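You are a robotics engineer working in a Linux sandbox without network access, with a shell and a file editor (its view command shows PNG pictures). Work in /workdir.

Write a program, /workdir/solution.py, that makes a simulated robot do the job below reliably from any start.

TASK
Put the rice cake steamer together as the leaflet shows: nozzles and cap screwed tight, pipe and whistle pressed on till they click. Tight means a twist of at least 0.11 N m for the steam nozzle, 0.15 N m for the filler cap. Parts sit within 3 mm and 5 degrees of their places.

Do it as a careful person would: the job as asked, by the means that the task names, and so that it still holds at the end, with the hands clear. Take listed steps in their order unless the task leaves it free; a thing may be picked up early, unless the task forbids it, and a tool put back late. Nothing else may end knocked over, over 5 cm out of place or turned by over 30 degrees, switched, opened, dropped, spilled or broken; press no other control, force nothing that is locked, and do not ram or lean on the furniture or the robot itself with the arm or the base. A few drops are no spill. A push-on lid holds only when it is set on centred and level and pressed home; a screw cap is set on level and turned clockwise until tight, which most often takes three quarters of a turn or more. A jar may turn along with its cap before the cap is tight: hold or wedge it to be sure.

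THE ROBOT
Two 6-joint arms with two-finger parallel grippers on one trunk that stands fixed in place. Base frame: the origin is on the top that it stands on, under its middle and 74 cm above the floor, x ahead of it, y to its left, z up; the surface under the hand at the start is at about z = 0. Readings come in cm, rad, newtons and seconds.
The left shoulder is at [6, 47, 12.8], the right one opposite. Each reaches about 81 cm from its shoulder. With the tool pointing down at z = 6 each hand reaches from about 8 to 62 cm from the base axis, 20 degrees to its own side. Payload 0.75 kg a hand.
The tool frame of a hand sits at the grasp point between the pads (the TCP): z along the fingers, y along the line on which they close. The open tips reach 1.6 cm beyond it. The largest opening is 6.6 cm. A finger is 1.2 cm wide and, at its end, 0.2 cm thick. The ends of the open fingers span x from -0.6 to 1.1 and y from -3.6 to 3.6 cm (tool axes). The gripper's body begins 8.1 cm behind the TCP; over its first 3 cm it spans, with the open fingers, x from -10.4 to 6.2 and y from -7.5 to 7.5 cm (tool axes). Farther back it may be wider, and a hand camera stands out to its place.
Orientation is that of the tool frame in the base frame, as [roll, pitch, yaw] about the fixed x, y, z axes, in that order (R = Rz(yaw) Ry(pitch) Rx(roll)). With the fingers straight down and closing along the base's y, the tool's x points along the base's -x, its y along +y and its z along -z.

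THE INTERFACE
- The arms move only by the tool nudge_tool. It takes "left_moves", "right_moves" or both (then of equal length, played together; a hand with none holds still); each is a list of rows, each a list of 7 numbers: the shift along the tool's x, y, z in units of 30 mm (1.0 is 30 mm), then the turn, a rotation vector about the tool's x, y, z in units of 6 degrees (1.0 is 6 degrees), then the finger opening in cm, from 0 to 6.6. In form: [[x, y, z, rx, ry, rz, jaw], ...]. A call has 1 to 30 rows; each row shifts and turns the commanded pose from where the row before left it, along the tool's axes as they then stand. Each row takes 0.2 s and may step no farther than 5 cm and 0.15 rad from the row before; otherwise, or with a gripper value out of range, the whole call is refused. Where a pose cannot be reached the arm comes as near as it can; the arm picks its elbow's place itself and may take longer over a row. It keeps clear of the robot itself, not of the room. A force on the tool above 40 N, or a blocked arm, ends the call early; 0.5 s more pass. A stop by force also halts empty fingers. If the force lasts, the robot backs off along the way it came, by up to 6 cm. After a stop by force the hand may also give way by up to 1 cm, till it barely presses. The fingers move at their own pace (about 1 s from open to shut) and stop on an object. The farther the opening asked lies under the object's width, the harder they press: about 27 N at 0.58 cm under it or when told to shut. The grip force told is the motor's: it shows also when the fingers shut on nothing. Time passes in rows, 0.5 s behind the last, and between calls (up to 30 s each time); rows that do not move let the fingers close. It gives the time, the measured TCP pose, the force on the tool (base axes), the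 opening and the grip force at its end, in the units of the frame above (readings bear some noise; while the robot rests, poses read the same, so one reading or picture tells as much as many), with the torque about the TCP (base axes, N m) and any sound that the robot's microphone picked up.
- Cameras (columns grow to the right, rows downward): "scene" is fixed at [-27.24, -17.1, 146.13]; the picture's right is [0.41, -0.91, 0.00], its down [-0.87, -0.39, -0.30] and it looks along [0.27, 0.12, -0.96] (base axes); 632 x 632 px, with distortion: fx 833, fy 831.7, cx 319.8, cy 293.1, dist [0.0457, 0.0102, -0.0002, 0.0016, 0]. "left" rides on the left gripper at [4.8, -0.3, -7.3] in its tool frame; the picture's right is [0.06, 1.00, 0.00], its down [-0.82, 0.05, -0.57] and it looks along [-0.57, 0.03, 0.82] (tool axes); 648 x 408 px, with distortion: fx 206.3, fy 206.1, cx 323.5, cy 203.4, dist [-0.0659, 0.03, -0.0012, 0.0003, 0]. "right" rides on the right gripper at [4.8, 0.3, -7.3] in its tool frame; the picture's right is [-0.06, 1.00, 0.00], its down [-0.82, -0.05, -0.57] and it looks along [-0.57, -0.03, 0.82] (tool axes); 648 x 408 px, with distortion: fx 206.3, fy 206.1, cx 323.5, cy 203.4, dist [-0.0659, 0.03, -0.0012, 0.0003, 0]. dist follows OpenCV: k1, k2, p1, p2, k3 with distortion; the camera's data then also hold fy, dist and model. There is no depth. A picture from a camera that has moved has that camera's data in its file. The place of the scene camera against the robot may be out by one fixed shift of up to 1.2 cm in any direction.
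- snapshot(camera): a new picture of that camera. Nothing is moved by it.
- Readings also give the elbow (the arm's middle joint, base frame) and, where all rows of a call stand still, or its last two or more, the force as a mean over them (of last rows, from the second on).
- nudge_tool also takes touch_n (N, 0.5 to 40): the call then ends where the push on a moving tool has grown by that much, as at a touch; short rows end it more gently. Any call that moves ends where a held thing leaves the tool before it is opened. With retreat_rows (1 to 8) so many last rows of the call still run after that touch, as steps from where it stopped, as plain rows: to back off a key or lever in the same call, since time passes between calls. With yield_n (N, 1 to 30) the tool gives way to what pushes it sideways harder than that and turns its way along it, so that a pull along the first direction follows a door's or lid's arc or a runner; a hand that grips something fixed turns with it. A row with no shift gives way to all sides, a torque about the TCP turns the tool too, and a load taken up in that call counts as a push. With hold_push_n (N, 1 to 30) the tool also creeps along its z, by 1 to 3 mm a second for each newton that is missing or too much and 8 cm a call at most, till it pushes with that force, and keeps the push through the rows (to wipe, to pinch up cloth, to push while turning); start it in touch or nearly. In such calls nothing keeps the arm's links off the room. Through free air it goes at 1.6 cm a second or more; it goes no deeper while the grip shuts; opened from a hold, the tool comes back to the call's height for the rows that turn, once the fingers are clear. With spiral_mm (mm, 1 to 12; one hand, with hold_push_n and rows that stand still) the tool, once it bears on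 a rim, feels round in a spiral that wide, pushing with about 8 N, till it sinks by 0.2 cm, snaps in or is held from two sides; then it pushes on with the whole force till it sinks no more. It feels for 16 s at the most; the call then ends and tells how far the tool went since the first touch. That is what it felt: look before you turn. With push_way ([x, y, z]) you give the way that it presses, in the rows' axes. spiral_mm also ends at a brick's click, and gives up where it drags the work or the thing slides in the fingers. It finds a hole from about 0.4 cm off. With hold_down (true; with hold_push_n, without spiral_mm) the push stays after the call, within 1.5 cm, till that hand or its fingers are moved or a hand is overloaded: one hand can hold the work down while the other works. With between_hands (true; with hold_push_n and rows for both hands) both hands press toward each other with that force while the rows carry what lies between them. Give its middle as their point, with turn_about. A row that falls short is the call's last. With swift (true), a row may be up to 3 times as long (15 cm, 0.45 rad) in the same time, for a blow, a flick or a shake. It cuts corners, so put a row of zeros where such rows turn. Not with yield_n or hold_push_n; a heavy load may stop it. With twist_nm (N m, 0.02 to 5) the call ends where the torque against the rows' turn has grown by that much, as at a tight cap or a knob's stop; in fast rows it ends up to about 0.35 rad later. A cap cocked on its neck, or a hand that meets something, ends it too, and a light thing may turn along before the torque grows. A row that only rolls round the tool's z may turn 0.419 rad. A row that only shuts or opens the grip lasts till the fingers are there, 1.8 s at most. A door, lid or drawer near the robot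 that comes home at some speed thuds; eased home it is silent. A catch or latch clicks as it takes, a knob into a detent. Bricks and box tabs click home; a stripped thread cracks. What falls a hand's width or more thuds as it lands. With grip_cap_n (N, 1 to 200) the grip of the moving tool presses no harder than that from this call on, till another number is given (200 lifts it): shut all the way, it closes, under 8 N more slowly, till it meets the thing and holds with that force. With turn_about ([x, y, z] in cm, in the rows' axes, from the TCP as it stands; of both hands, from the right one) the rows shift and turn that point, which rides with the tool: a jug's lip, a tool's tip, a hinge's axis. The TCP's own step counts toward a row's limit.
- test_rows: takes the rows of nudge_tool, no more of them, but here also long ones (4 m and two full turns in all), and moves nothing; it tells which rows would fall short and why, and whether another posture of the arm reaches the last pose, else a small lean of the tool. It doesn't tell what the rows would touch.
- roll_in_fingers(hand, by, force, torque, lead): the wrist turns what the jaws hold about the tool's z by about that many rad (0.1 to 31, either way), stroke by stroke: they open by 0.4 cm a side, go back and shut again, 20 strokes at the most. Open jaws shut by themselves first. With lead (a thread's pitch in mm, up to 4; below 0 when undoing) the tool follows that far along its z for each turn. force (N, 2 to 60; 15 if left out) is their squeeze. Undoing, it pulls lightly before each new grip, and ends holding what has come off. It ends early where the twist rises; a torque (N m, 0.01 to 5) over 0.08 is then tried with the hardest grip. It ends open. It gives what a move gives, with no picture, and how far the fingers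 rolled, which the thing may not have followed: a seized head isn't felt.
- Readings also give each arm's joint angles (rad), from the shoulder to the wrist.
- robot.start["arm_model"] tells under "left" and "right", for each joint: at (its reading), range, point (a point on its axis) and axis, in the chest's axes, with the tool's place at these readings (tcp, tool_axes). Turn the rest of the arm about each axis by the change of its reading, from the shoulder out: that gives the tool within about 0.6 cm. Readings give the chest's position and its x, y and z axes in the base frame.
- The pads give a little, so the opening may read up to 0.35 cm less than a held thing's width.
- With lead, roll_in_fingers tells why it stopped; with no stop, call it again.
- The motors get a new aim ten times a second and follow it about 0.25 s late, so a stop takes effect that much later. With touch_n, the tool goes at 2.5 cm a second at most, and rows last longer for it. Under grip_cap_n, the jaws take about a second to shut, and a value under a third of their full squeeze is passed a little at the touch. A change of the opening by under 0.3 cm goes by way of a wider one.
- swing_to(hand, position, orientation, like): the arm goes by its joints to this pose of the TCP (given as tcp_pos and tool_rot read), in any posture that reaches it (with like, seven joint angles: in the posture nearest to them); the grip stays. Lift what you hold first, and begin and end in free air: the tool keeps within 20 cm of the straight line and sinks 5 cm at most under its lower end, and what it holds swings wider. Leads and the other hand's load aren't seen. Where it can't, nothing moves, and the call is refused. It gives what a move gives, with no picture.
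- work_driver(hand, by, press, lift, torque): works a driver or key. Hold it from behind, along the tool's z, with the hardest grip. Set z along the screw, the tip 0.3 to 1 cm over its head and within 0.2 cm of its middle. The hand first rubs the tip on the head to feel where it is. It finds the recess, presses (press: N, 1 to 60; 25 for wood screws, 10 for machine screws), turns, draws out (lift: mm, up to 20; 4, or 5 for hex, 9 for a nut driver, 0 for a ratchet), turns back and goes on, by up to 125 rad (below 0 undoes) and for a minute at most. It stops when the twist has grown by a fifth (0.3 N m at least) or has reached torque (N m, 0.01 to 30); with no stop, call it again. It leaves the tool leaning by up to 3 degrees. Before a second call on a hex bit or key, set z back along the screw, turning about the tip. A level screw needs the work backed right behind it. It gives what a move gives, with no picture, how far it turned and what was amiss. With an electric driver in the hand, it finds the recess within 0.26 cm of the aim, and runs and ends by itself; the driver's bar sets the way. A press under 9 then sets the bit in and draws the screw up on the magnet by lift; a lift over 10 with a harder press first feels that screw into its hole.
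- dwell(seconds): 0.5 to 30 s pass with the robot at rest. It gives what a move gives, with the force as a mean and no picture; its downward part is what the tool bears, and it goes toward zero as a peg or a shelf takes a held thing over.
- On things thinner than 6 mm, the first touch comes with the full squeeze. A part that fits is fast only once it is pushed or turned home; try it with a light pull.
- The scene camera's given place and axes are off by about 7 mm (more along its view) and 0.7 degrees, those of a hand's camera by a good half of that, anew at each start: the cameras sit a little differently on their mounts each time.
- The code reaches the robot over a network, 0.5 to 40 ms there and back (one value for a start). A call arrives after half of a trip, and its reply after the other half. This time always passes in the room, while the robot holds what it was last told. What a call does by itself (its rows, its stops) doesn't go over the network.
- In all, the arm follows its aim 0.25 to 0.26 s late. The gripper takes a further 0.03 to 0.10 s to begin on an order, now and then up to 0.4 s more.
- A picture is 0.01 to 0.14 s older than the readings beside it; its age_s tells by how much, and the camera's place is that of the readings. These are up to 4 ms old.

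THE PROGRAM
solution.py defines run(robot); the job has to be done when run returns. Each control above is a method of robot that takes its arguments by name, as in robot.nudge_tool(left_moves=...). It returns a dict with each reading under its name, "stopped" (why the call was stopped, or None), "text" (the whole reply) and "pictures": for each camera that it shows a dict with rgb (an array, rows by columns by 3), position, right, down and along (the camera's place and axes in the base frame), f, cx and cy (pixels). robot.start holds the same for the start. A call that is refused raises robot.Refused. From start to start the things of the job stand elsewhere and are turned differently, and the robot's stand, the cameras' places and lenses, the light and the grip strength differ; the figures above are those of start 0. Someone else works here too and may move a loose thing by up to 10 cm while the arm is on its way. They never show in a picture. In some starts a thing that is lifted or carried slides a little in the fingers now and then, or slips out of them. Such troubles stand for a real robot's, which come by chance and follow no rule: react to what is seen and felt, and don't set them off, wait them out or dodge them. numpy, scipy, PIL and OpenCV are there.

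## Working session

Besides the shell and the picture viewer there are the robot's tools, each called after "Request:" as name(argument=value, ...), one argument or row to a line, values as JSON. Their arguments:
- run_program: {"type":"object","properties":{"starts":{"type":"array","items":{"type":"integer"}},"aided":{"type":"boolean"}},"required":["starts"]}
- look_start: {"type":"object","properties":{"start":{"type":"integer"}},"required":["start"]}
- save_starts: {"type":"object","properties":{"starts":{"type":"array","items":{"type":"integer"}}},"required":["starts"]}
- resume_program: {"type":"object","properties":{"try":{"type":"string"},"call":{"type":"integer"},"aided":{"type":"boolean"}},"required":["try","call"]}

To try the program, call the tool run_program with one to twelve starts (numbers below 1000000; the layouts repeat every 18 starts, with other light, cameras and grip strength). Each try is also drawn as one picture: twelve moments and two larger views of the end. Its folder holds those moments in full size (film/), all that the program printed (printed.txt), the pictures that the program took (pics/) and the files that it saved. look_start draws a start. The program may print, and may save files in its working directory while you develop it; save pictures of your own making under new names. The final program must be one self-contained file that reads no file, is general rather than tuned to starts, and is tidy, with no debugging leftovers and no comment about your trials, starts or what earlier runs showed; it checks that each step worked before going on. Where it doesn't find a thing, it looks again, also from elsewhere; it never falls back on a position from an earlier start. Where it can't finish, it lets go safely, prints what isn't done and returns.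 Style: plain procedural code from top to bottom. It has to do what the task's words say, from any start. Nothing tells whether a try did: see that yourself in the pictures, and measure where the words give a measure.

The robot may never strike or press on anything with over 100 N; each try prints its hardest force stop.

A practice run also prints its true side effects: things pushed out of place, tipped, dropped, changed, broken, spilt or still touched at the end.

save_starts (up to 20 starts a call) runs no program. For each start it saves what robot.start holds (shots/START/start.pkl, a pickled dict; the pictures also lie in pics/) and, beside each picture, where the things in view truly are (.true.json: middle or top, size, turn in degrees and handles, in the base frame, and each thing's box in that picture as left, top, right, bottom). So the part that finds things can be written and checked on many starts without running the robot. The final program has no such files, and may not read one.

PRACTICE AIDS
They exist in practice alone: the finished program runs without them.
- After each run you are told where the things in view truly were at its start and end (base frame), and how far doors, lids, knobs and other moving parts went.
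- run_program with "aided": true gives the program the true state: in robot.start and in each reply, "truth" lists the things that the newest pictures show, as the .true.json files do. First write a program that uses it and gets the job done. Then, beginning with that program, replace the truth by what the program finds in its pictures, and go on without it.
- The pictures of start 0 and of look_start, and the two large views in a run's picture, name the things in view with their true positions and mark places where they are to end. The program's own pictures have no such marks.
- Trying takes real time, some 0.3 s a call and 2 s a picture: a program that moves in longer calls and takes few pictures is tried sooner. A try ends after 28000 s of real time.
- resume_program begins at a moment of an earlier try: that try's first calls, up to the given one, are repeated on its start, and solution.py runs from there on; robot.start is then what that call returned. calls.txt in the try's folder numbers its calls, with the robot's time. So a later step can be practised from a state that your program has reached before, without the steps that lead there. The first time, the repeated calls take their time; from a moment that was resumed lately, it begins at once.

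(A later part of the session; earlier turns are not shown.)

View /workdir/v/leaf.png

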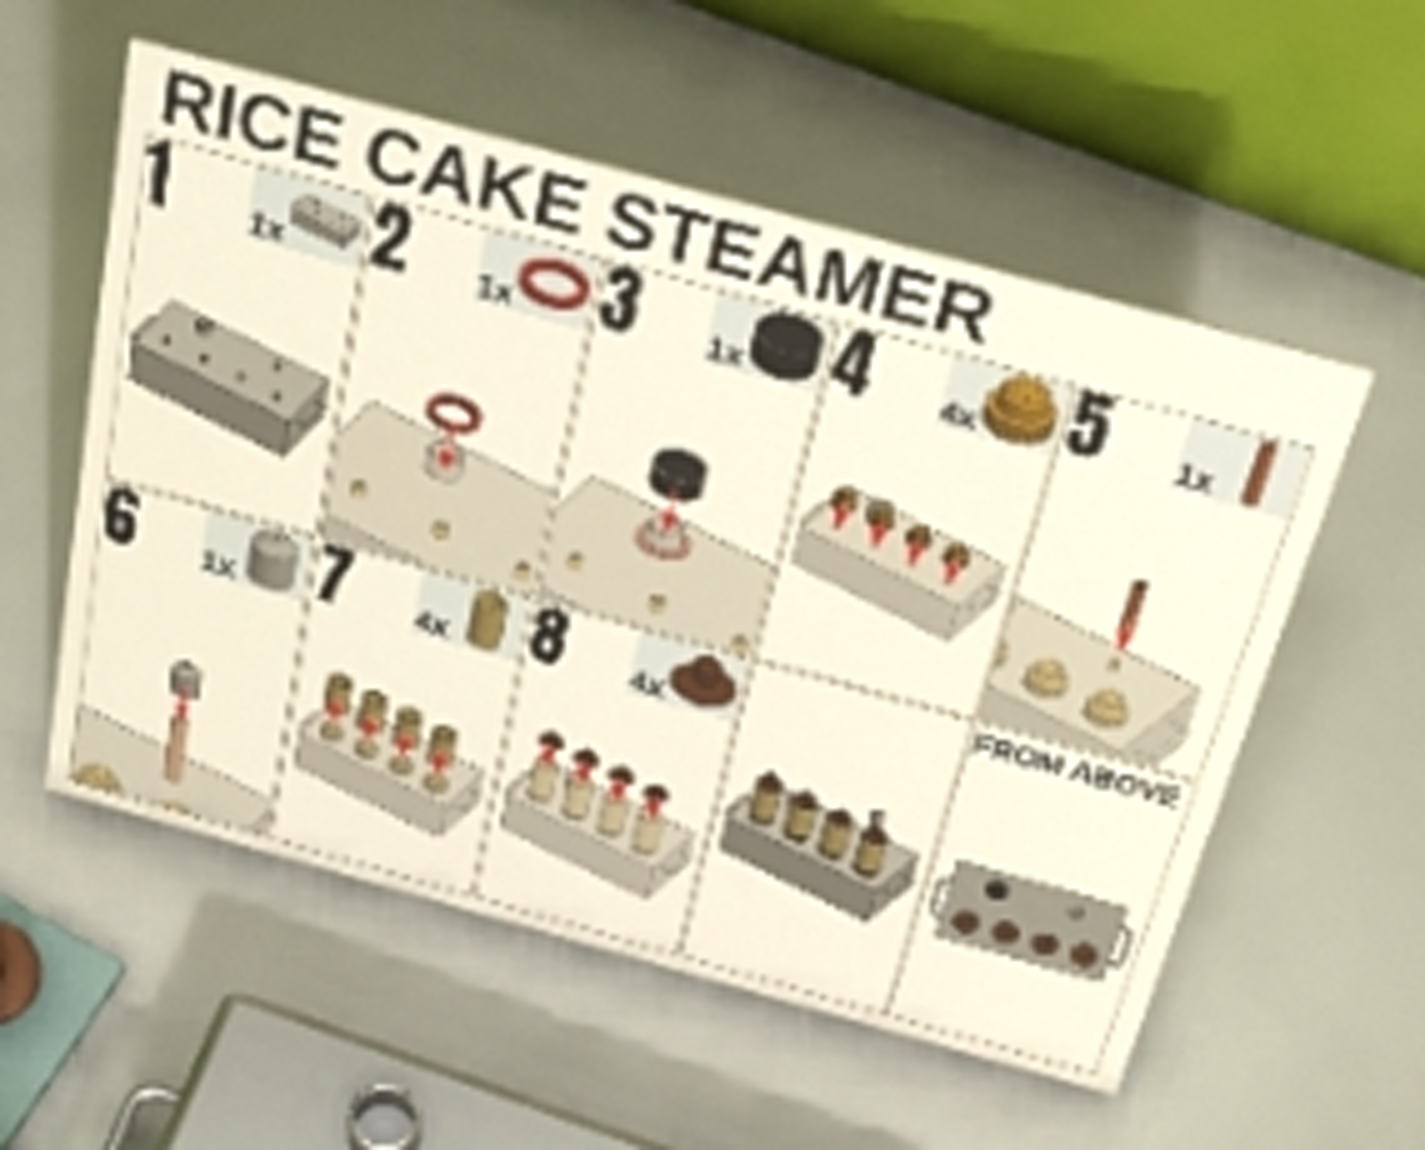

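View /workdir/v/scenes0.png

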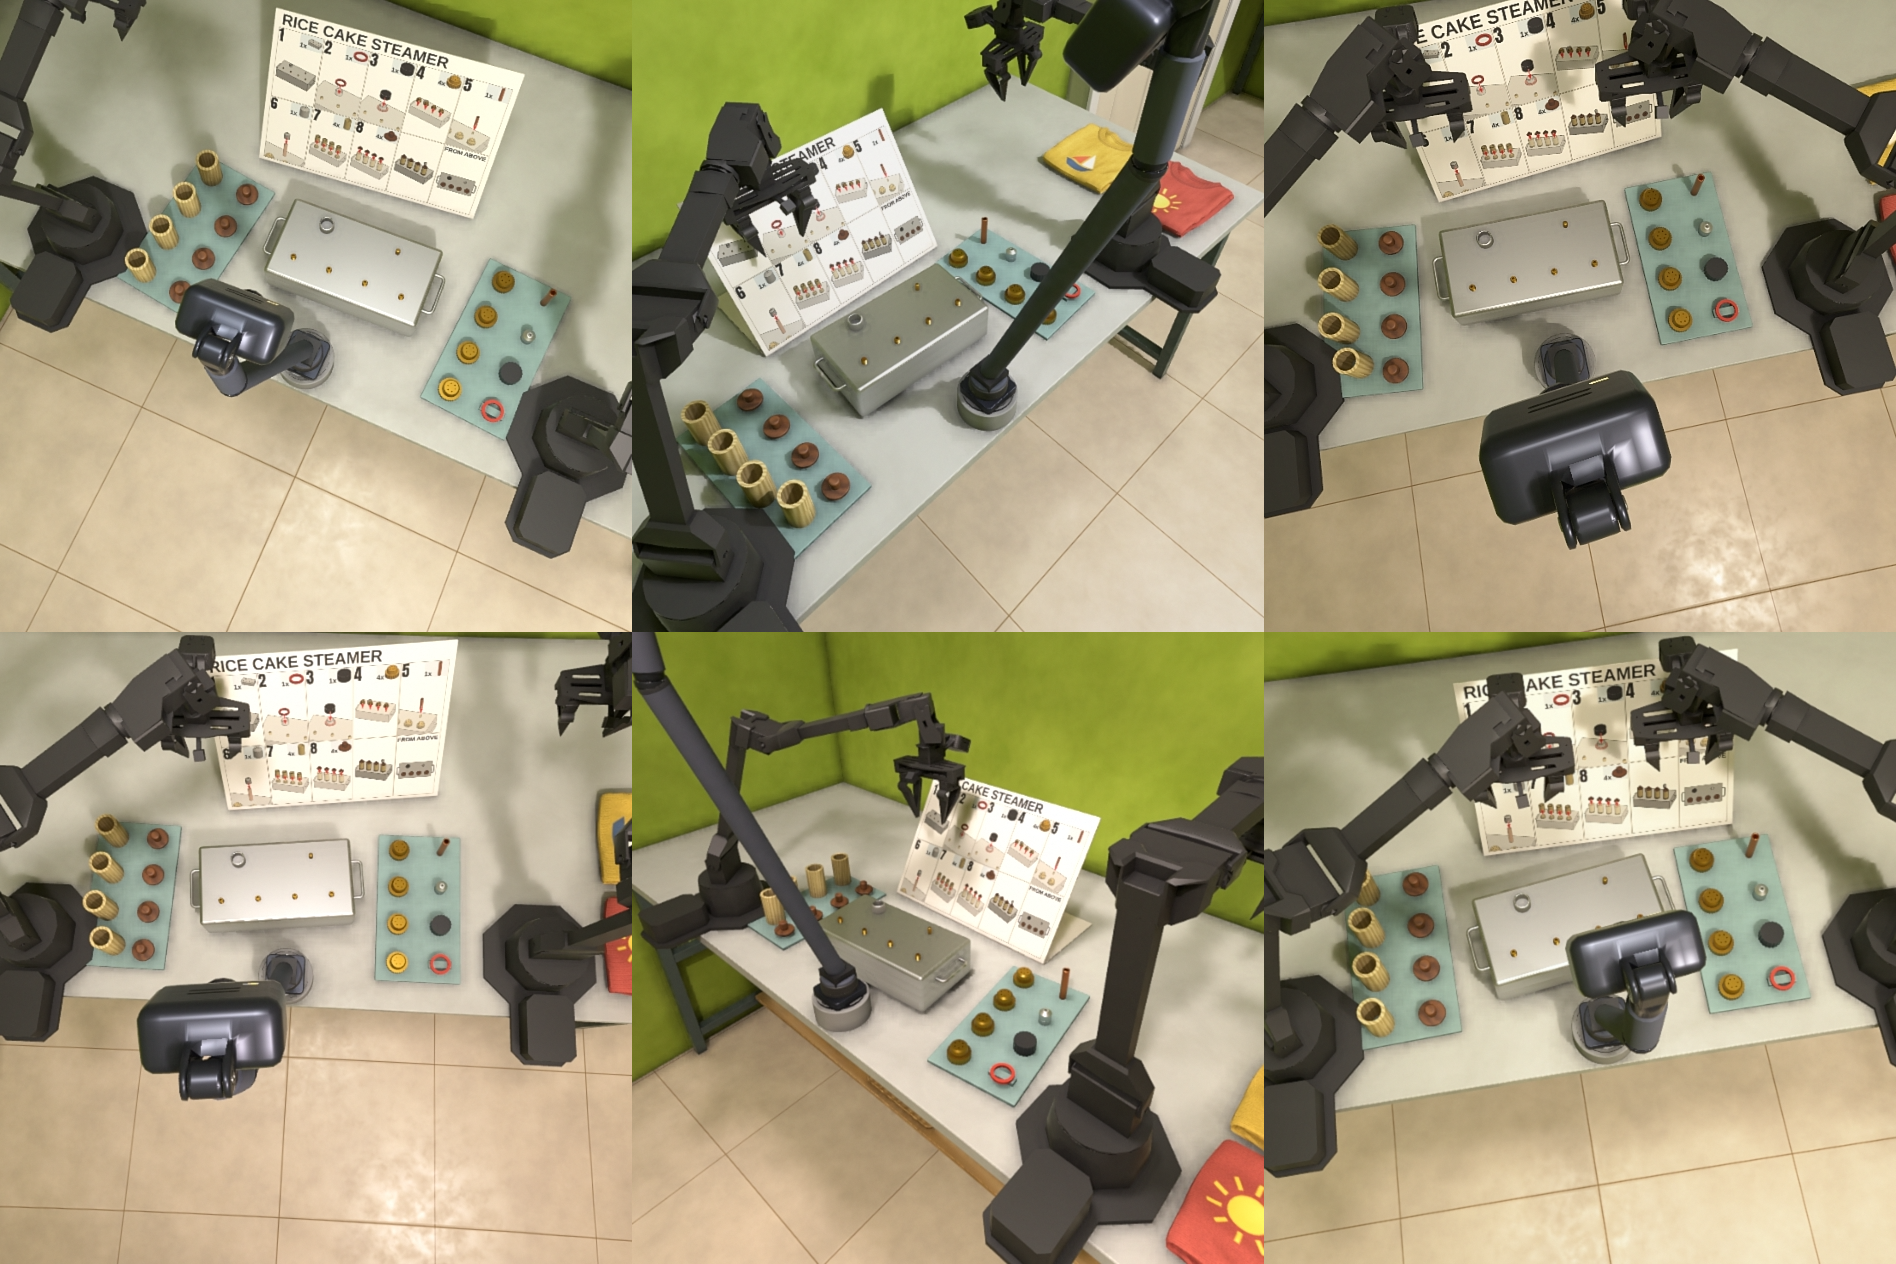

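View /workdir/v/scenes1.png

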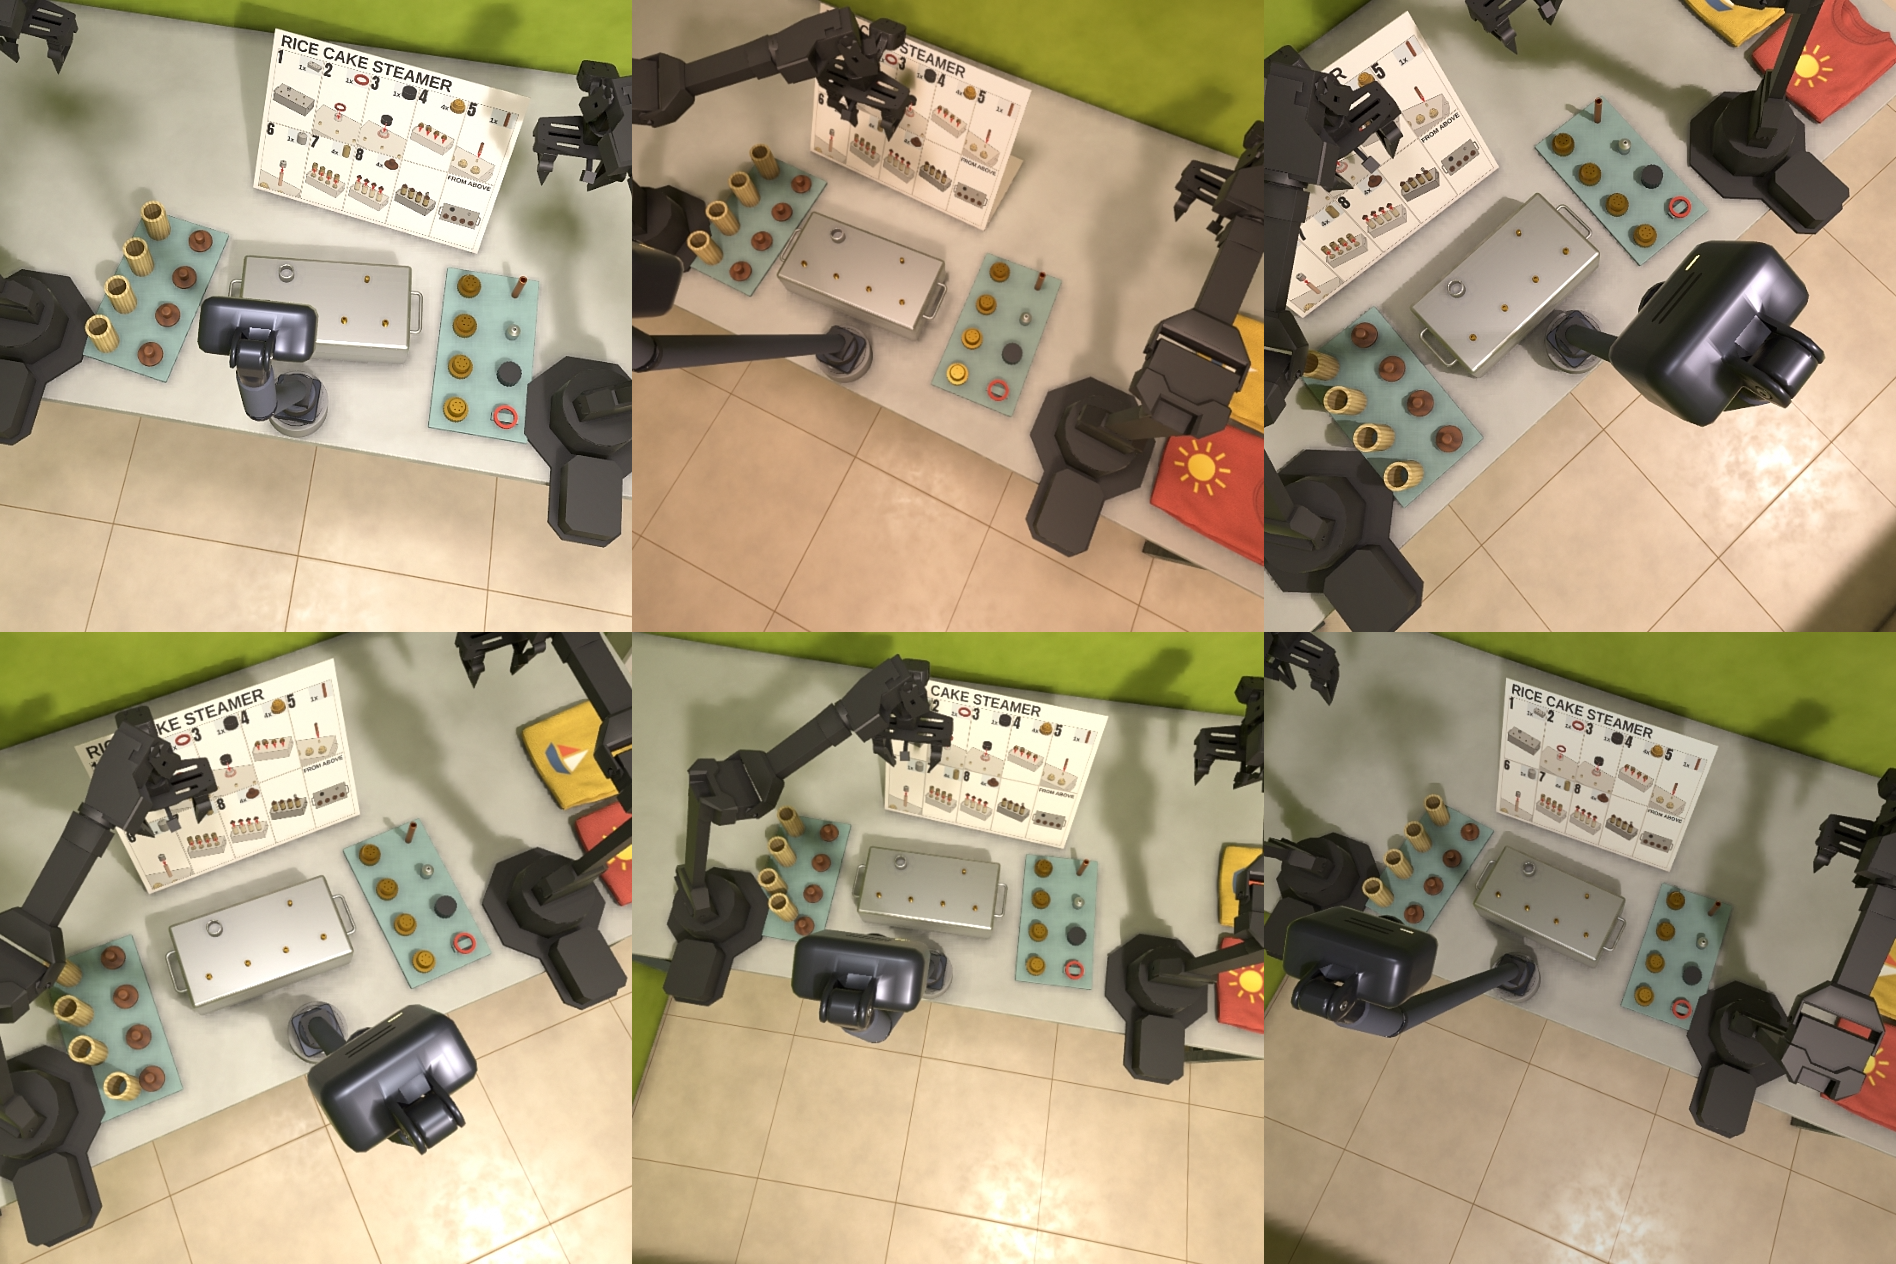

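View /workdir/v/scenes2.png

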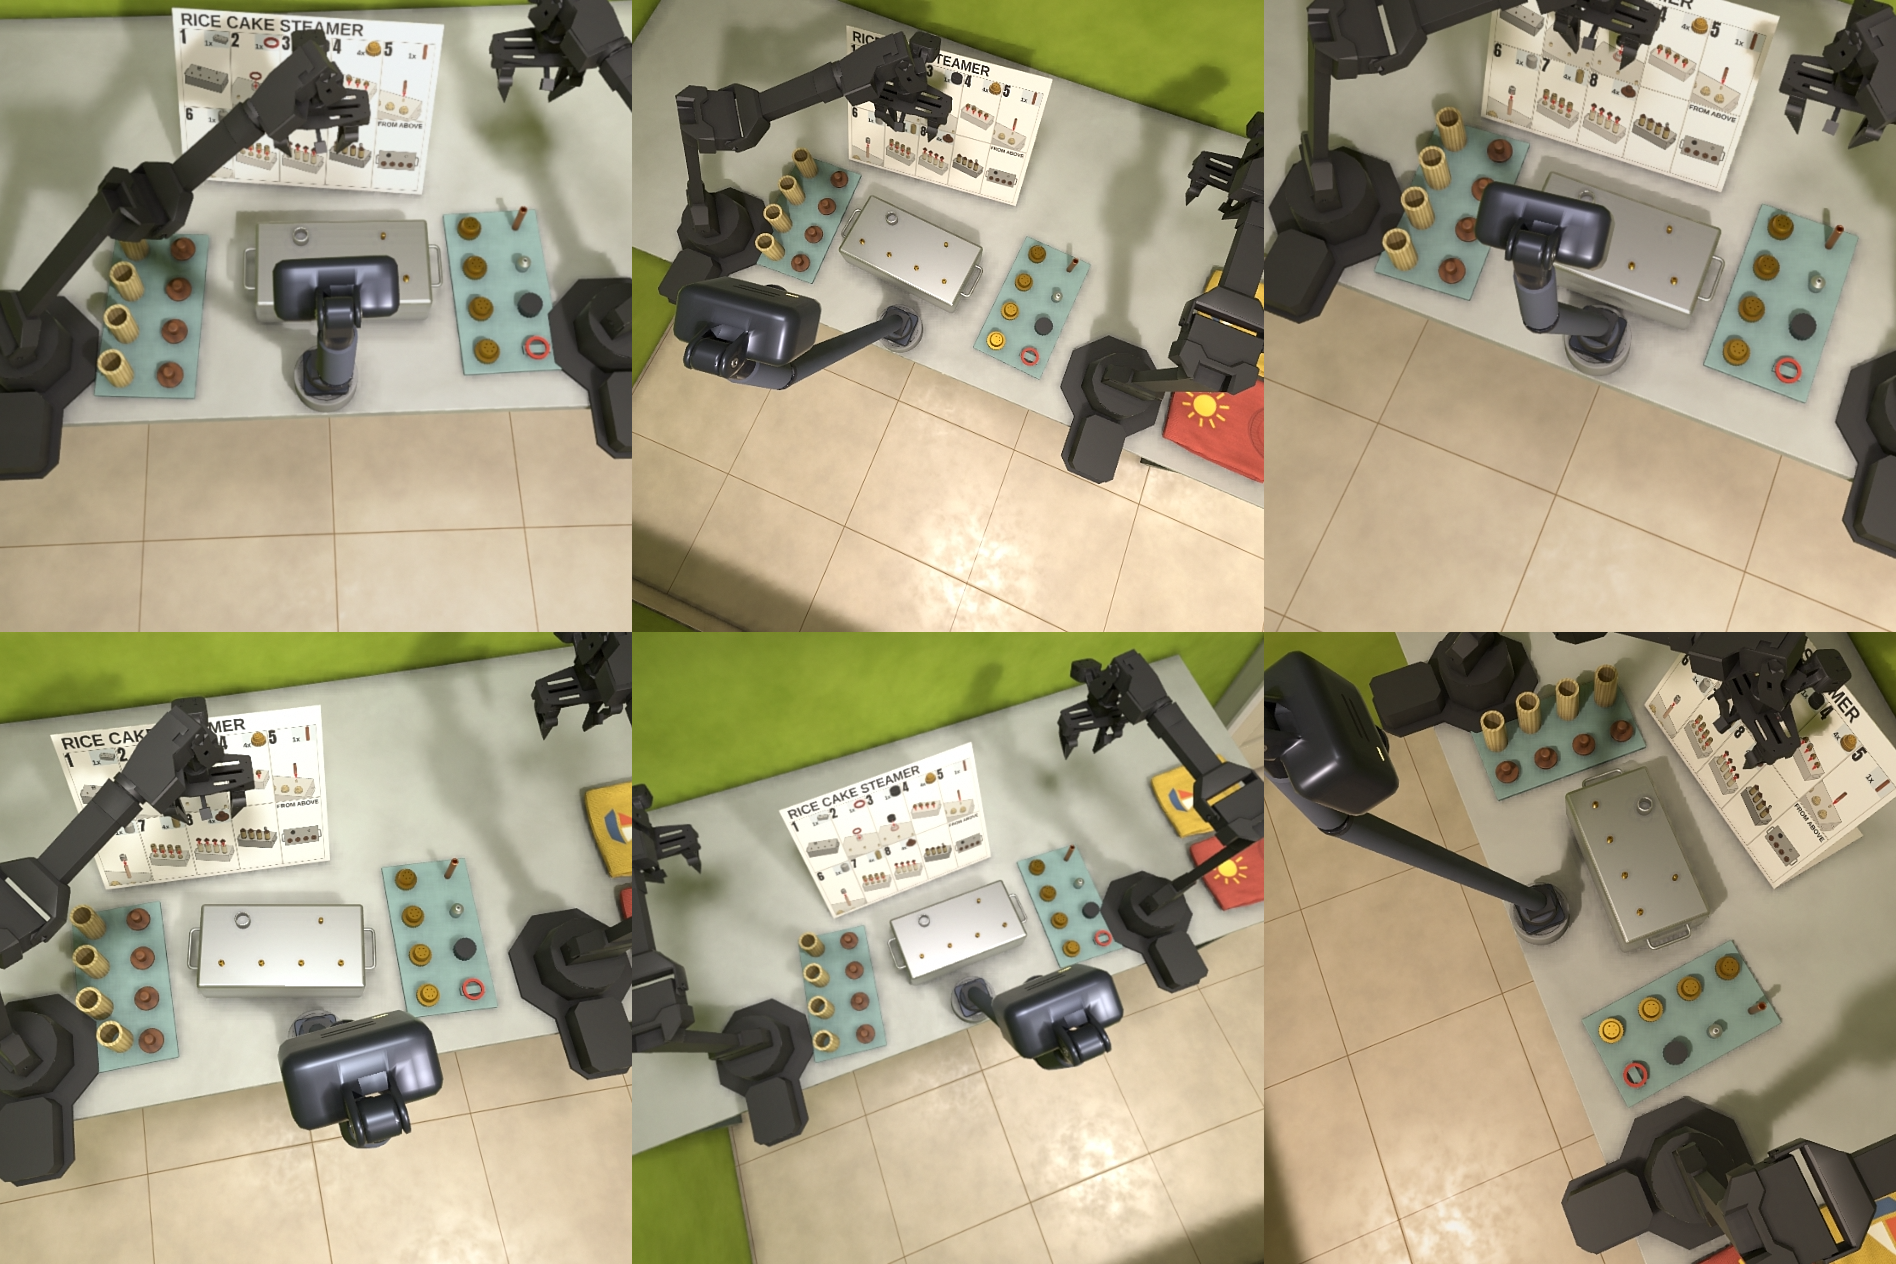

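```bash
cd /workdir; cat > t2.py <<'E'
import pickle, numpy as np, json
for i in range(18):
    s=pickle.load(open(f'shots/{i}/start.pkl','rb'))
    t=json.load(open(f'shots/{i}/pics/000_scene.true.json'))
    p=s['pictures']
    print(i,'L',s['left_tcp_pos'],np.round(s['left_tool_rot'],2),'R',s['right_tcp_pos'],np.round(s['right_tool_rot'],2),'cam',p['scene']['position'],p['scene']['f'],p['left']['f'],p['left']['rgb'].shape, s['chest position'], s['arm_model']['left']['point'][0])
    print('    ',' '.join(f"{x['name'].split()[-1][:4]}({x['centre'][0]},{x['centre'][1]})"+(f"y{x['yaw']} z{x['foot_top_z']} {x['size']}" if x['name']=='boiler' else '') for x in t['things']), [k for k in t if k not in('things','time_s')])
E
python3 t2.py
```

```text
0 L [30.06, 46.98, 32.65] [-3.14 -0.   -3.14] R [30.06, -46.99, 32.36] [-3.14 -0.   -3.14] cam [-27.24 -17.1  146.13] 833.0 206.3 (408, 648, 3) [-0.0, -0.01, 12.8] [6.0, 47.0, -4.8]
     boil(18.2,-1.2)y-88.0 z[0.0, 10.2] [32.6, 15.0, 10.2] moul(25.2,30.8) lid(24.2,22.9) moul(17.9,31.7) lid(16.9,23.8) moul(10.5,32.6) lid(9.5,24.7) moul(3.2,33.5) lid(2.2,25.6) ring(4.8,-33.0) nozz(27.5,-26.6) nozz(20.2,-26.1) nozz(12.8,-25.6) nozz(5.4,-25.0) cap(12.2,-33.5) pipe(27.0,-34.6) []
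1 L [33.02, 12.94, 25.04] [ 3.13 -0.    3.14] R [39.66, -46.95, 24.71] [-3.14 -0.01  3.14] cam [-37.57  42.88  88.03] 600.7 206.3 (408, 648, 3) [-0.0, -0.02, 12.81] [6.0, 47.0, -4.8]
     boil(18.5,2.5)y-94.0 z[0.0, 10.2] [32.6, 15.0, 10.2] moul(26.9,36.5) lid(27.3,28.5) moul(19.5,36.1) lid(19.9,28.1) moul(12.1,35.6) lid(12.6,27.7) moul(5.6,33.2) lid(5.2,27.2) ring(6.0,-29.6) nozz(27.6,-20.1) nozz(20.2,-20.6) nozz(12.8,-21.1) nozz(5.4,-21.6) cap(13.4,-29.1) pipe(28.1,-28.1) []
2 L [33.0, 12.96, 24.99] [ 3.13 -0.    3.14] R [30.27, -18.47, 25.08] [-3.13 -0.   -3.14] cam [-13.2    1.32 106.05] 620.6 206.3 (408, 648, 3) [-0.0, -0.01, 12.79] [6.0, 47.0, -4.8]
     boil(17.7,2.1)y-90.0 z[0.0, 10.2] [32.6, 15.0, 10.2] moul(27.6,33.4) lid(26.9,25.4) moul(20.3,34.1) lid(19.5,26.1) moul(12.9,34.8) lid(12.2,26.8) moul(6.8,33.2) lid(4.8,27.5) ring(3.7,-28.5) nozz(25.9,-20.5) nozz(18.5,-20.5) nozz(11.1,-20.5) nozz(3.7,-20.5) cap(11.1,-28.5) pipe(25.9,-28.5) []
3 L [32.8, 13.39, 25.0] [ 3.13 -0.01  3.14] R [39.61, -46.95, 24.43] [-3.14 -0.01  3.14] cam [-14.7   -6.3  112.54] 594.8 206.3 (408, 648, 3) [-0.0, 0.0, 12.8] [6.0, 47.0, -4.8]
     boil(16.7,2.5)y-84.0 z[0.0, 10.2] [32.6, 15.0, 10.2] moul(26.2,34.8) lid(26.1,26.8) moul(18.8,34.9) lid(18.7,26.9) moul(11.4,35.0) lid(11.3,27.0) moul(4.8,33.0) lid(3.9,27.2) ring(3.7,-28.5) nozz(25.9,-20.5) nozz(18.5,-20.5) nozz(11.1,-20.5) nozz(3.7,-20.5) cap(11.1,-28.5) pipe(25.9,-28.5) []
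4 L [33.99, 10.05, 24.98] [ 3.13 -0.01  3.14] R [39.61, -47.04, 24.61] [ 3.14 -0.01 -3.14] cam [-41.86 -65.73  69.93] 551.0 206.3 (408, 648, 3) [-0.01, 0.0, 12.8] [6.0, 47.0, -4.8]
     boil(15.0,3.3)y-85.0 z[0.0, 10.2] [32.6, 15.0, 10.2] moul(28.7,35.9) lid(28.8,27.9) moul(21.3,35.9) lid(21.4,27.9) moul(13.9,35.8) lid(14.0,27.8) moul(8.3,33.6) lid(6.6,27.7) ring(6.6,-30.6) nozz(27.5,-19.6) nozz(20.2,-20.6) nozz(12.8,-21.7) nozz(5.5,-22.7) cap(14.0,-29.6) pipe(28.6,-27.5) []
5 L [27.79, 8.36, 27.23] [ 3.13 -0.   -3.14] R [31.32, -16.59, 25.0] [-3.13 -0.01 -3.14] cam [-36.23   6.64 132.61] 886.2 206.3 (408, 648, 3) [-0.02, 0.02, 12.81] [6.0, 47.0, -4.8]
     boil(16.5,2.5)y-82.0 z[0.0, 10.2] [32.6, 15.0, 10.2] moul(28.8,34.4) lid(29.0,26.4) moul(21.4,34.2) lid(21.6,26.2) moul(14.0,33.9) lid(14.2,25.9) moul(6.6,33.7) lid(6.8,25.7) ring(3.7,-28.5) nozz(25.9,-20.5) nozz(18.5,-20.5) nozz(11.1,-20.5) nozz(3.7,-20.5) cap(11.1,-28.5) pipe(25.9,-28.5) []
6 L [39.67, 46.94, 29.57] [ 3.14 -0.01 -3.14] R [32.31, -34.66, 30.06] [-3.14 -0.    3.14] cam [-39.65  -8.13 140.21] 879.1 206.3 (408, 648, 3) [0.01, -0.01, 12.8] [6.0, 47.0, -4.8]
     boil(16.2,-1.8)y-84.0 z[0.0, 10.2] [32.6, 15.0, 10.2] moul(27.7,29.8) lid(26.4,21.9) moul(20.4,31.0) lid(19.1,23.1) moul(13.1,32.2) lid(11.8,24.3) moul(5.8,33.4) lid(4.5,25.5) ring(3.7,-33.5) nozz(25.9,-25.5) nozz(18.5,-25.5) nozz(11.1,-25.5) nozz(3.7,-25.5) cap(11.1,-33.5) pipe(25.9,-33.5) []
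7 L [34.0, 9.98, 24.91] [ 3.13 -0.01 -3.14] R [39.62, -47.06, 24.36] [ 3.14 -0.01  3.14] cam [-16.63 -29.91 107.25] 572.7 206.3 (408, 648, 3) [-0.02, 0.0, 12.81] [6.0, 47.0, -4.8]
     boil(14.7,3.6)y-87.0 z[0.0, 10.2] [32.6, 15.0, 10.2] moul(28.2,34.3) lid(28.1,26.3) moul(20.8,34.4) lid(20.7,26.4) moul(13.4,34.6) lid(13.3,26.6) moul(6.5,34.0) lid(5.9,26.7) ring(6.2,-28.5) nozz(27.9,-19.2) nozz(20.5,-19.6) nozz(13.2,-20.1) nozz(5.8,-20.5) cap(13.6,-28.0) pipe(28.4,-27.2) []
8 L [34.65, 7.5, 24.87] [ 3.13 -0.01  3.14] R [35.15, -22.73, 25.1] [-3.14 -0.01 -3.14] cam [-11.5    9.92 102.19] 616.4 206.3 (408, 648, 3) [-0.0, 0.01, 12.79] [6.0, 47.0, -4.8]
     boil(14.1,2.0)y-88.0 z[0.0, 10.2] [32.6, 15.0, 10.2] moul(24.4,32.8) lid(24.3,24.8) moul(17.0,32.9) lid(16.9,24.9) moul(9.6,33.0) lid(9.5,25.0) moul(2.2,33.1) lid(2.1,25.1) ring(5.4,-29.4) nozz(27.9,-22.3) nozz(20.5,-22.0) nozz(13.1,-21.7) nozz(5.8,-21.4) cap(12.8,-29.7) pipe(27.6,-30.3) []
9 L [34.29, 9.03, 25.0] [ 3.13 -0.    3.14] R [39.62, -46.96, 24.49] [-3.14 -0.01 -3.14] cam [-13.64   4.82 112.41] 650.3 206.3 (408, 648, 3) [-0.01, 0.0, 12.79] [6.0, 47.0, -4.8]
     boil(17.3,3.0)y-93.0 z[0.0, 10.2] [32.6, 15.0, 10.2] moul(26.1,35.7) lid(26.0,27.7) moul(18.7,35.8) lid(18.6,27.8) moul(11.6,35.5) lid(11.2,27.9) moul(4.0,32.1) lid(3.8,28.0) ring(4.5,-30.1) nozz(26.6,-21.7) nozz(19.2,-21.8) nozz(11.8,-22.0) nozz(4.4,-22.1) cap(11.9,-30.0) pipe(26.7,-29.7) []
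10 L [34.51, 8.02, 24.92] [ 3.13 -0.01  3.14] R [39.64, -46.94, 24.75] [-3.14 -0.01  3.14] cam [-20.    -7.73 110.46] 522.8 206.3 (408, 648, 3) [0.0, 0.0, 12.8] [6.0, 47.0, -4.8]
     boil(16.8,2.5)y-89.0 z[0.0, 10.2] [32.6, 15.0, 10.2] moul(28.3,35.7) lid(28.2,27.7) moul(20.9,35.8) lid(20.8,27.8) moul(13.5,35.9) lid(13.4,27.9) moul(8.5,32.4) lid(6.0,28.0) ring(5.8,-29.9) nozz(27.6,-20.9) nozz(20.2,-21.2) nozz(12.8,-21.5) nozz(5.4,-21.9) cap(13.2,-29.5) pipe(27.9,-28.9) []
11 L [30.03, 46.95, 32.65] [ 3.14 -0.01 -3.14] R [30.02, -46.98, 32.27] [ 3.14 -0.01 -3.14] cam [-14.2  -20.   112.35] 535.3 206.3 (408, 648, 3) [0.0, -0.01, 12.79] [6.0, 47.0, -4.8]
     boil(16.3,-1.3)y-94.0 z[0.0, 10.2] [32.6, 15.0, 10.2] moul(28.2,30.6) lid(27.0,22.6) moul(20.8,31.6) lid(19.7,23.7) moul(13.5,32.6) lid(12.4,24.7) moul(6.2,33.7) lid(5.1,25.8) ring(6.3,-34.1) nozz(28.3,-25.7) nozz(20.9,-25.8) nozz(13.5,-26.0) nozz(6.1,-26.1) cap(13.7,-34.0) pipe(28.4,-33.7) []
12 L [29.01, 1.36, 24.88] [ 3.13 -0.    3.14] R [36.79, -31.76, 25.12] [-3.14 -0.01 -3.14] cam [-38.64   1.81 131.52] 850.0 206.3 (408, 648, 3) [0.01, -0.0, 12.8] [6.0, 47.0, -4.8]
     boil(17.5,-3.3)y-91.0 z[0.0, 10.2] [32.6, 15.0, 10.2] moul(24.3,31.2) lid(23.7,23.2) moul(16.9,31.7) lid(16.4,23.7) moul(9.5,32.2) lid(9.0,24.2) moul(2.1,32.6) lid(1.6,24.7) ring(4.1,-34.1) nozz(26.0,-25.5) nozz(18.6,-25.7) nozz(11.2,-25.9) nozz(3.8,-26.1) cap(11.5,-33.9) pipe(26.2,-33.5) []
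13 L [34.05, 9.92, 24.96] [ 3.13 -0.01  3.14] R [39.66, -47.09, 24.31] [-3.14 -0.01 -3.14] cam [-14.55 -20.05 111.1 ] 497.9 206.3 (408, 648, 3) [0.0, -0.01, 12.81] [6.0, 47.0, -4.8]
     boil(16.2,3.9)y-95.0 z[0.0, 10.2] [32.6, 15.0, 10.2] moul(27.3,35.9) lid(27.6,27.9) moul(19.9,35.6) lid(20.2,27.6) moul(12.5,35.3) lid(12.8,27.4) moul(5.7,33.8) lid(5.4,27.1) ring(5.1,-28.5) nozz(27.8,-22.0) nozz(20.4,-21.5) nozz(13.0,-21.0) nozz(5.6,-20.5) cap(12.5,-29.0) pipe(27.2,-30.0) []
14 L [33.04, 12.93, 24.95] [ 3.13 -0.01 -3.14] R [29.43, -19.73, 29.2] [-3.14 -0.   -3.14] cam [-37.78 -13.28 130.22] 896.4 206.3 (408, 648, 3) [0.0, -0.02, 12.81] [6.0, 47.0, -4.8]
     boil(14.0,2.2)y-89.0 z[0.0, 10.2] [32.6, 15.0, 10.2] moul(24.0,34.7) lid(24.5,26.7) moul(16.6,34.2) lid(17.1,26.2) moul(9.2,33.7) lid(9.8,25.7) moul(1.8,33.2) lid(2.4,25.2) ring(6.2,-28.0) nozz(28.4,-20.0) nozz(21.0,-20.0) nozz(13.6,-20.0) nozz(6.2,-20.0) cap(13.6,-28.0) pipe(28.4,-28.0) []
15 L [33.59, 11.32, 24.94] [ 3.13 -0.01  3.14] R [39.56, -46.98, 24.44] [-3.14 -0.01  3.14] cam [-17.62   4.64 111.54] 644.6 206.3 (408, 648, 3) [0.01, -0.01, 12.79] [6.0, 47.0, -4.8]
     boil(16.1,3.4)y-100.0 z[0.0, 10.2] [32.6, 15.0, 10.2] moul(27.2,36.0) lid(27.3,28.0) moul(19.8,35.9) lid(19.9,27.9) moul(12.4,35.8) lid(12.5,27.8) moul(6.2,32.8) lid(5.1,27.6) ring(4.4,-28.4) nozz(26.9,-21.5) nozz(19.5,-21.1) nozz(12.1,-20.8) nozz(4.7,-20.4) cap(11.8,-28.8) pipe(26.5,-29.5) []
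16 L [39.6, 46.98, 24.94] [ 3.14 -0.01 -3.14] R [39.17, -38.47, 25.15] [-3.14 -0.01 -3.14] cam [-13.88  11.42 113.23] 482.9 206.3 (408, 648, 3) [-0.01, -0.0, 12.78] [6.0, 47.0, -4.8]
     boil(15.5,-2.0)y-88.0 z[0.0, 10.2] [32.6, 15.0, 10.2] moul(24.1,30.4) lid(23.2,22.5) moul(16.8,31.3) lid(15.8,23.3) moul(9.4,32.1) lid(8.5,24.2) moul(2.1,33.0) lid(1.1,25.0) ring(3.3,-34.2) nozz(25.7,-26.8) nozz(18.3,-26.6) nozz(10.9,-26.4) nozz(3.6,-26.2) cap(10.7,-34.4) pipe(25.5,-34.8) []
17 L [34.78, 6.85, 24.87] [ 3.13 -0.01  3.14] R [39.63, -46.95, 24.51] [-3.14 -0.01  3.14] cam [ -4.47 -30.15 110.88] 665.8 206.3 (408, 648, 3) [0.03, 0.0, 12.79] [6.0, 47.0, -4.8]
     boil(18.2,2.3)y-91.0 z[0.0, 10.2] [32.6, 15.0, 10.2] moul(26.4,34.7) lid(26.4,26.7) moul(19.0,34.8) lid(19.0,26.8) moul(11.6,34.9) lid(11.6,26.9) moul(4.7,33.8) lid(4.2,26.9) ring(4.3,-30.6) nozz(25.6,-20.4) nozz(18.2,-21.1) nozz(10.9,-21.9) nozz(3.5,-22.7) cap(11.7,-29.9) pipe(26.4,-28.3) []
```

```bash
cd /workdir; cat > solution.py <<'E'
import numpy as np, json
from scipy.spatial.transform import Rotation as Rot
def pose(r,h):
    return np.array(r[h+'_tcp_pos']), Rot.from_euler('xyz',r[h+'_tool_rot']).as_matrix()
def down(yaw=0,tilt=0):
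    return Rot.from_euler('z',yaw,degrees=True).as_matrix()@Rot.from_euler('y',-tilt,degrees=True).as_matrix()@np.diag([-1.,1,-1])
def rows(p0,R0,p1,R1,jaw,step=2.5):
    rv=Rot.from_matrix(R0.T@R1).as_rotvec()
    n=int(max(1,np.ceil(np.linalg.norm(p1-p0)/step),np.ceil(np.linalg.norm(rv)/0.14)))
    out=[];R=R0
    for i in range(n):
        out.append(list(R.T@(p1-p0)/n/3)+list(np.degrees(rv)/n/6)+[jaw])
        R=R@Rot.from_rotvec(rv/n).as_matrix()
    return out
def run(robot):
    r=robot.start
    print(json.dumps(r['truth'])[:1500])
    print([m for m in dir(robot) if not m.startswith('_')])
    cmd={h:pose(r,h) for h in('left','right')}
    def go(h,p,R,jaw=6.6):
        p=np.array(p,float)
        rw=rows(*cmd[h],p,R,jaw)
        r=robot.nudge_tool(**{h+'_moves':rw})
        cmd[h]=(p,R)
        q,Q=pose(r,h)
        print(h,'to',p,'err',np.round(q-p,2),np.round(Rot.from_matrix(Q@R.T).as_rotvec(degrees=True),2),r['stopped'],list(r['pictures']),r['clock'],r[h+'_contact_force'],r[h+'_joint angles'])
        return r
    r=go('right',[28,-30,20],down(0))
    print(r['text']); print(r.keys())
    for i in range(3):
        r=go('right',[28,-30,20],down(0))
    r=go('right',[20,-30,14],down(0))
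    r=robot.snapshot(camera='right'); print(r['text']); print(r.keys())
    r=go('right',[20,-26.1,8],down(0));robot.snapshot(camera='right')
    r=go('right',[20,-26.1,8],down(0),3);robot.snapshot(camera='right')
    r=go('right',[20,-26.1,8],down(0),0);robot.snapshot(camera='right')
    r=go('right',[20,-34,12],down(0));robot.snapshot(camera='right')
    r=go('right',[20,-26,22],down(0))
    r=go('right',[18,-12,22],down(90));robot.snapshot(camera='right')
    r=go('right',[16,-5,17],down(90));robot.snapshot(camera='right')
    r=go('right',[20,4,16],down(90));robot.snapshot(camera='right')
    robot.snapshot(camera='scene')
    r=go('right',[16,-15,22],down(90))
    r=go('left',[22,28,18],down(0));robot.snapshot(camera='left')
    r=go('left',[17,23.8,9],down(0));robot.snapshot(camera='left')
    r=go('left',[17,23.8,20],down(0))
    r=go('left',[17,8,17],down(-90));robot.snapshot(camera='left')
    print(json.dumps(r['truth'])[:300])
E
```

```text
(no output)
```

Request:
run_program(
  starts=[0],
  aided=true,
)

```text
start 0: the program ran to its end; ended at 30 s after 30 calls; force stops 0; side effects: none; picture: runs/002_start0/film.png
truly, at the start (base frame, cm): boiler middle [18.2, -1.2, 5.1], turned -88.0 degrees; bamboo mould middle [25.2, 30.8, 4.3], turned 83.0 degrees; mould lid middle [24.2, 22.9, 2.4], turned 83.0 degrees; bamboo mould middle [17.9, 31.7, 4.3], turned 83.0 degrees; mould lid middle [16.9, 23.8, 2.4], turned 83.0 degrees; bamboo mould middle [10.5, 32.6, 4.3], turned 83.0 degrees; mould lid middle [9.5, 24.7, 2.4], turned 83.0 degrees; bamboo mould middle [3.2, 33.5, 4.3], turned 83.0 degrees; mould lid middle [2.2, 25.6, 2.4], turned 83.0 degrees; sealing ring middle [4.8, -33.0, 1.9], turned 86.0 degrees; steam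 nozzle middle [27.5, -26.6, 2.1], turned 86.0 degrees; steam nozzle middle [20.2, -26.1, 2.1], turned 86.0 degrees; steam nozzle middle [12.8, -25.6, 2.1], turned 86.0 degrees; steam nozzle middle [5.4, -25.0, 2.1], turned 86.0 degrees; filler cap middle [12.2, -33.5, 1.8], turned 86.0 degrees; whistle pipe middle [27.0, -34.6, 4.1], turned 86.0 degrees
truly, at the end (base frame, cm): boiler middle [18.2, -1.2, 5.1], turned -88.0 degrees; bamboo mould middle [25.2, 30.8, 4.3], turned 83.0 degrees; mould lid middle [24.2, 22.9, 2.4], turned 83.0 degrees; bamboo mould middle [17.9, 31.7, 4.3], turned 83.0 degrees; mould lid middle [16.9, 23.8, 2.4], turned 83.0 degrees; bamboo mould middle [10.5, 32.6, 4.3], turned 83.0 degrees; mould lid middle [9.5, 24.7, 2.4], turned 83.0 degrees; bamboo mould middle [3.2, 33.5, 4.3], turned 83.0 degrees; mould lid middle [2.2, 25.6, 2.4], turned 83.0 degrees; sealing ring middle [4.8, -33.0, 1.9], turned 86.0 degrees; steam nozzle middle [27.5, -26.6, 2.1], turned 86.0 degrees; steam nozzle middle [20.2, -26.1, 2.1], turned 86.0 degrees; steam nozzle middle [12.8, -25.6, 2.1], turned 86.0 degrees; steam nozzle middle [5.4, -25.0, 2.1], turned 86.0 degrees; filler cap middle [12.2, -33.5, 1.8], turned 86.0 degrees; whistle pipe middle [27.0, -34.6, 4.1], turned 86.0 degrees
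0.66, -0.269, 0.0, 1.939, -0.007, 1.466, 0.654]
right to [ 20. -30.  14.] err [ 0.26 -0.2  -0.04] [-1.01  0.28  0.21] None [] 6.0 [4.0, 4.2, 2.5] [0.873, -0.403, 0.0, 2.272, -0.007, 1.29, 0.871]
taken
dict_keys(['stopped', 'text', 'taken', 'truth', 'pictures'])
right to [ 20.  -26.1   8. ] err [ 0.04 -0.14  0.38] [-0.03 -0.52  0.21] None [] 7.2 [0.7, 0.5, 3.8] [0.981, -0.229, 0.0, 2.325, -0.009, 1.042, 0.981]
right to [ 20.  -26.1   8. ] err [ 0.06 -0.13  0.26] [-0.03 -0.52  0.21] None [] 8.3 [0.2, 1.2, 3.9] [0.981, -0.225, 0.0, 2.325, -0.009, 1.037, 0.981]
right to [ 20.  -26.1   8. ] err [ 0.03 -0.13  0.24] [-0.03 -0.52  0.32] None [] 9.5 [0.3, -1.0, 2.2] [0.983, -0.225, 0.0, 2.327, -0.009, 1.037, 0.981]
right to [ 20. -34.  12.] err [ 0.21  0.12 -0.16] [-0.61 -0.06 -0.03] None [] 10.9 [4.7, 4.2, 0.9] [0.754, -0.485, 0.0, 2.407, -0.009, 1.225, 0.757]
right to [ 20. -26.  22.] err [-0.13 -0.15 -0.19] [-0.38 -0.4  -0.09] None [] 12.7 [-2.5, -3.6, -5.0] [0.991, -0.356, 0.0, 1.967, -0.009, 1.532, 0.991]
right to [ 18. -12.  22.] err [ 0.11 -0.26 -0.21] [-0.63 -0.37 -0.53] None [] 15.7 [-2.2, -7.5, -4.6] [1.241, 0.033, 0.0, 1.566, -0.01, 1.55, -0.321]
right to [16. -5. 17.] err [ 0.06 -0.47 -0.18] [-1.2  -0.38 -0.12] None [] 17.1 [-1.1, -8.1, -1.5] [1.339, 0.253, 0.0, 1.436, -0.01, 1.471, -0.23]
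right to [20.  4. 16.] err [-0.07 -0.27 -0.43] [-0.8  -0.43 -0.12] None [] 18.5 [-4.7, -12.3, -4.8] [1.307, 0.654, 0.0, 0.833, -0.01, 1.669, -0.264]
right to [ 16. -15.  22.] err [ 0.1   0.53 -0.83] [-1.43 -0.2  -0.18] None [] 20.9 [1.2, 8.2, 1.4] [1.276, -0.045, 0.0, 1.681, -0.01, 1.529, -0.291]
left to [22. 28. 18.] err [-0.1   0.26  0.29] [-0.21 -0.4   0.09] None [] 23.7 [0.2, 0.5, 2.8] [0.869, -0.367, 0.0, 2.094, -0.003, 1.407, 0.871]
left to [17.  23.8  9. ] err [0.18 0.32 0.34] [-0.09 -0.52  0.09] None [] 25.3 [0.3, 0.4, 2.6] [1.121, -0.234, 0.0, 2.292, -0.007, 1.079, 1.124]
left to [17.  23.8 20. ] err [ 0.11  0.18 -1.04] [ 1.52  0.29 -0.03] None [] 26.9 [1.4, -1.3, -4.1] [1.127, -0.314, 0.0, 2.026, -0.007, 1.456, 1.126]
left to [17.  8. 17.] err [ 0.11  0.31 -0.38] [ 0.57 -0.2   0.53] None [] 29.8 [-1.2, 6.6, -2.2] [1.295, 0.166, 0.0, 1.566, -0.007, 1.421, -0.267]
[{"name": "boiler", "centre": [18.2, -1.2, 5.1], "size": [32.6, 15.0, 10.2], "yaw": -88.0, "tilt": 0, "foot_top_z": [0.0, 10.2]}, {"name": "bamboo mould", "centre": [25.2, 30.8, 4.3], "size": [4.1, 4.1, 7.0], "yaw": 83.0, "tilt": 0, "foot_top_z": [0.8, 7.8]}, {"name": "mould lid", "centre": [24.2, 2
```

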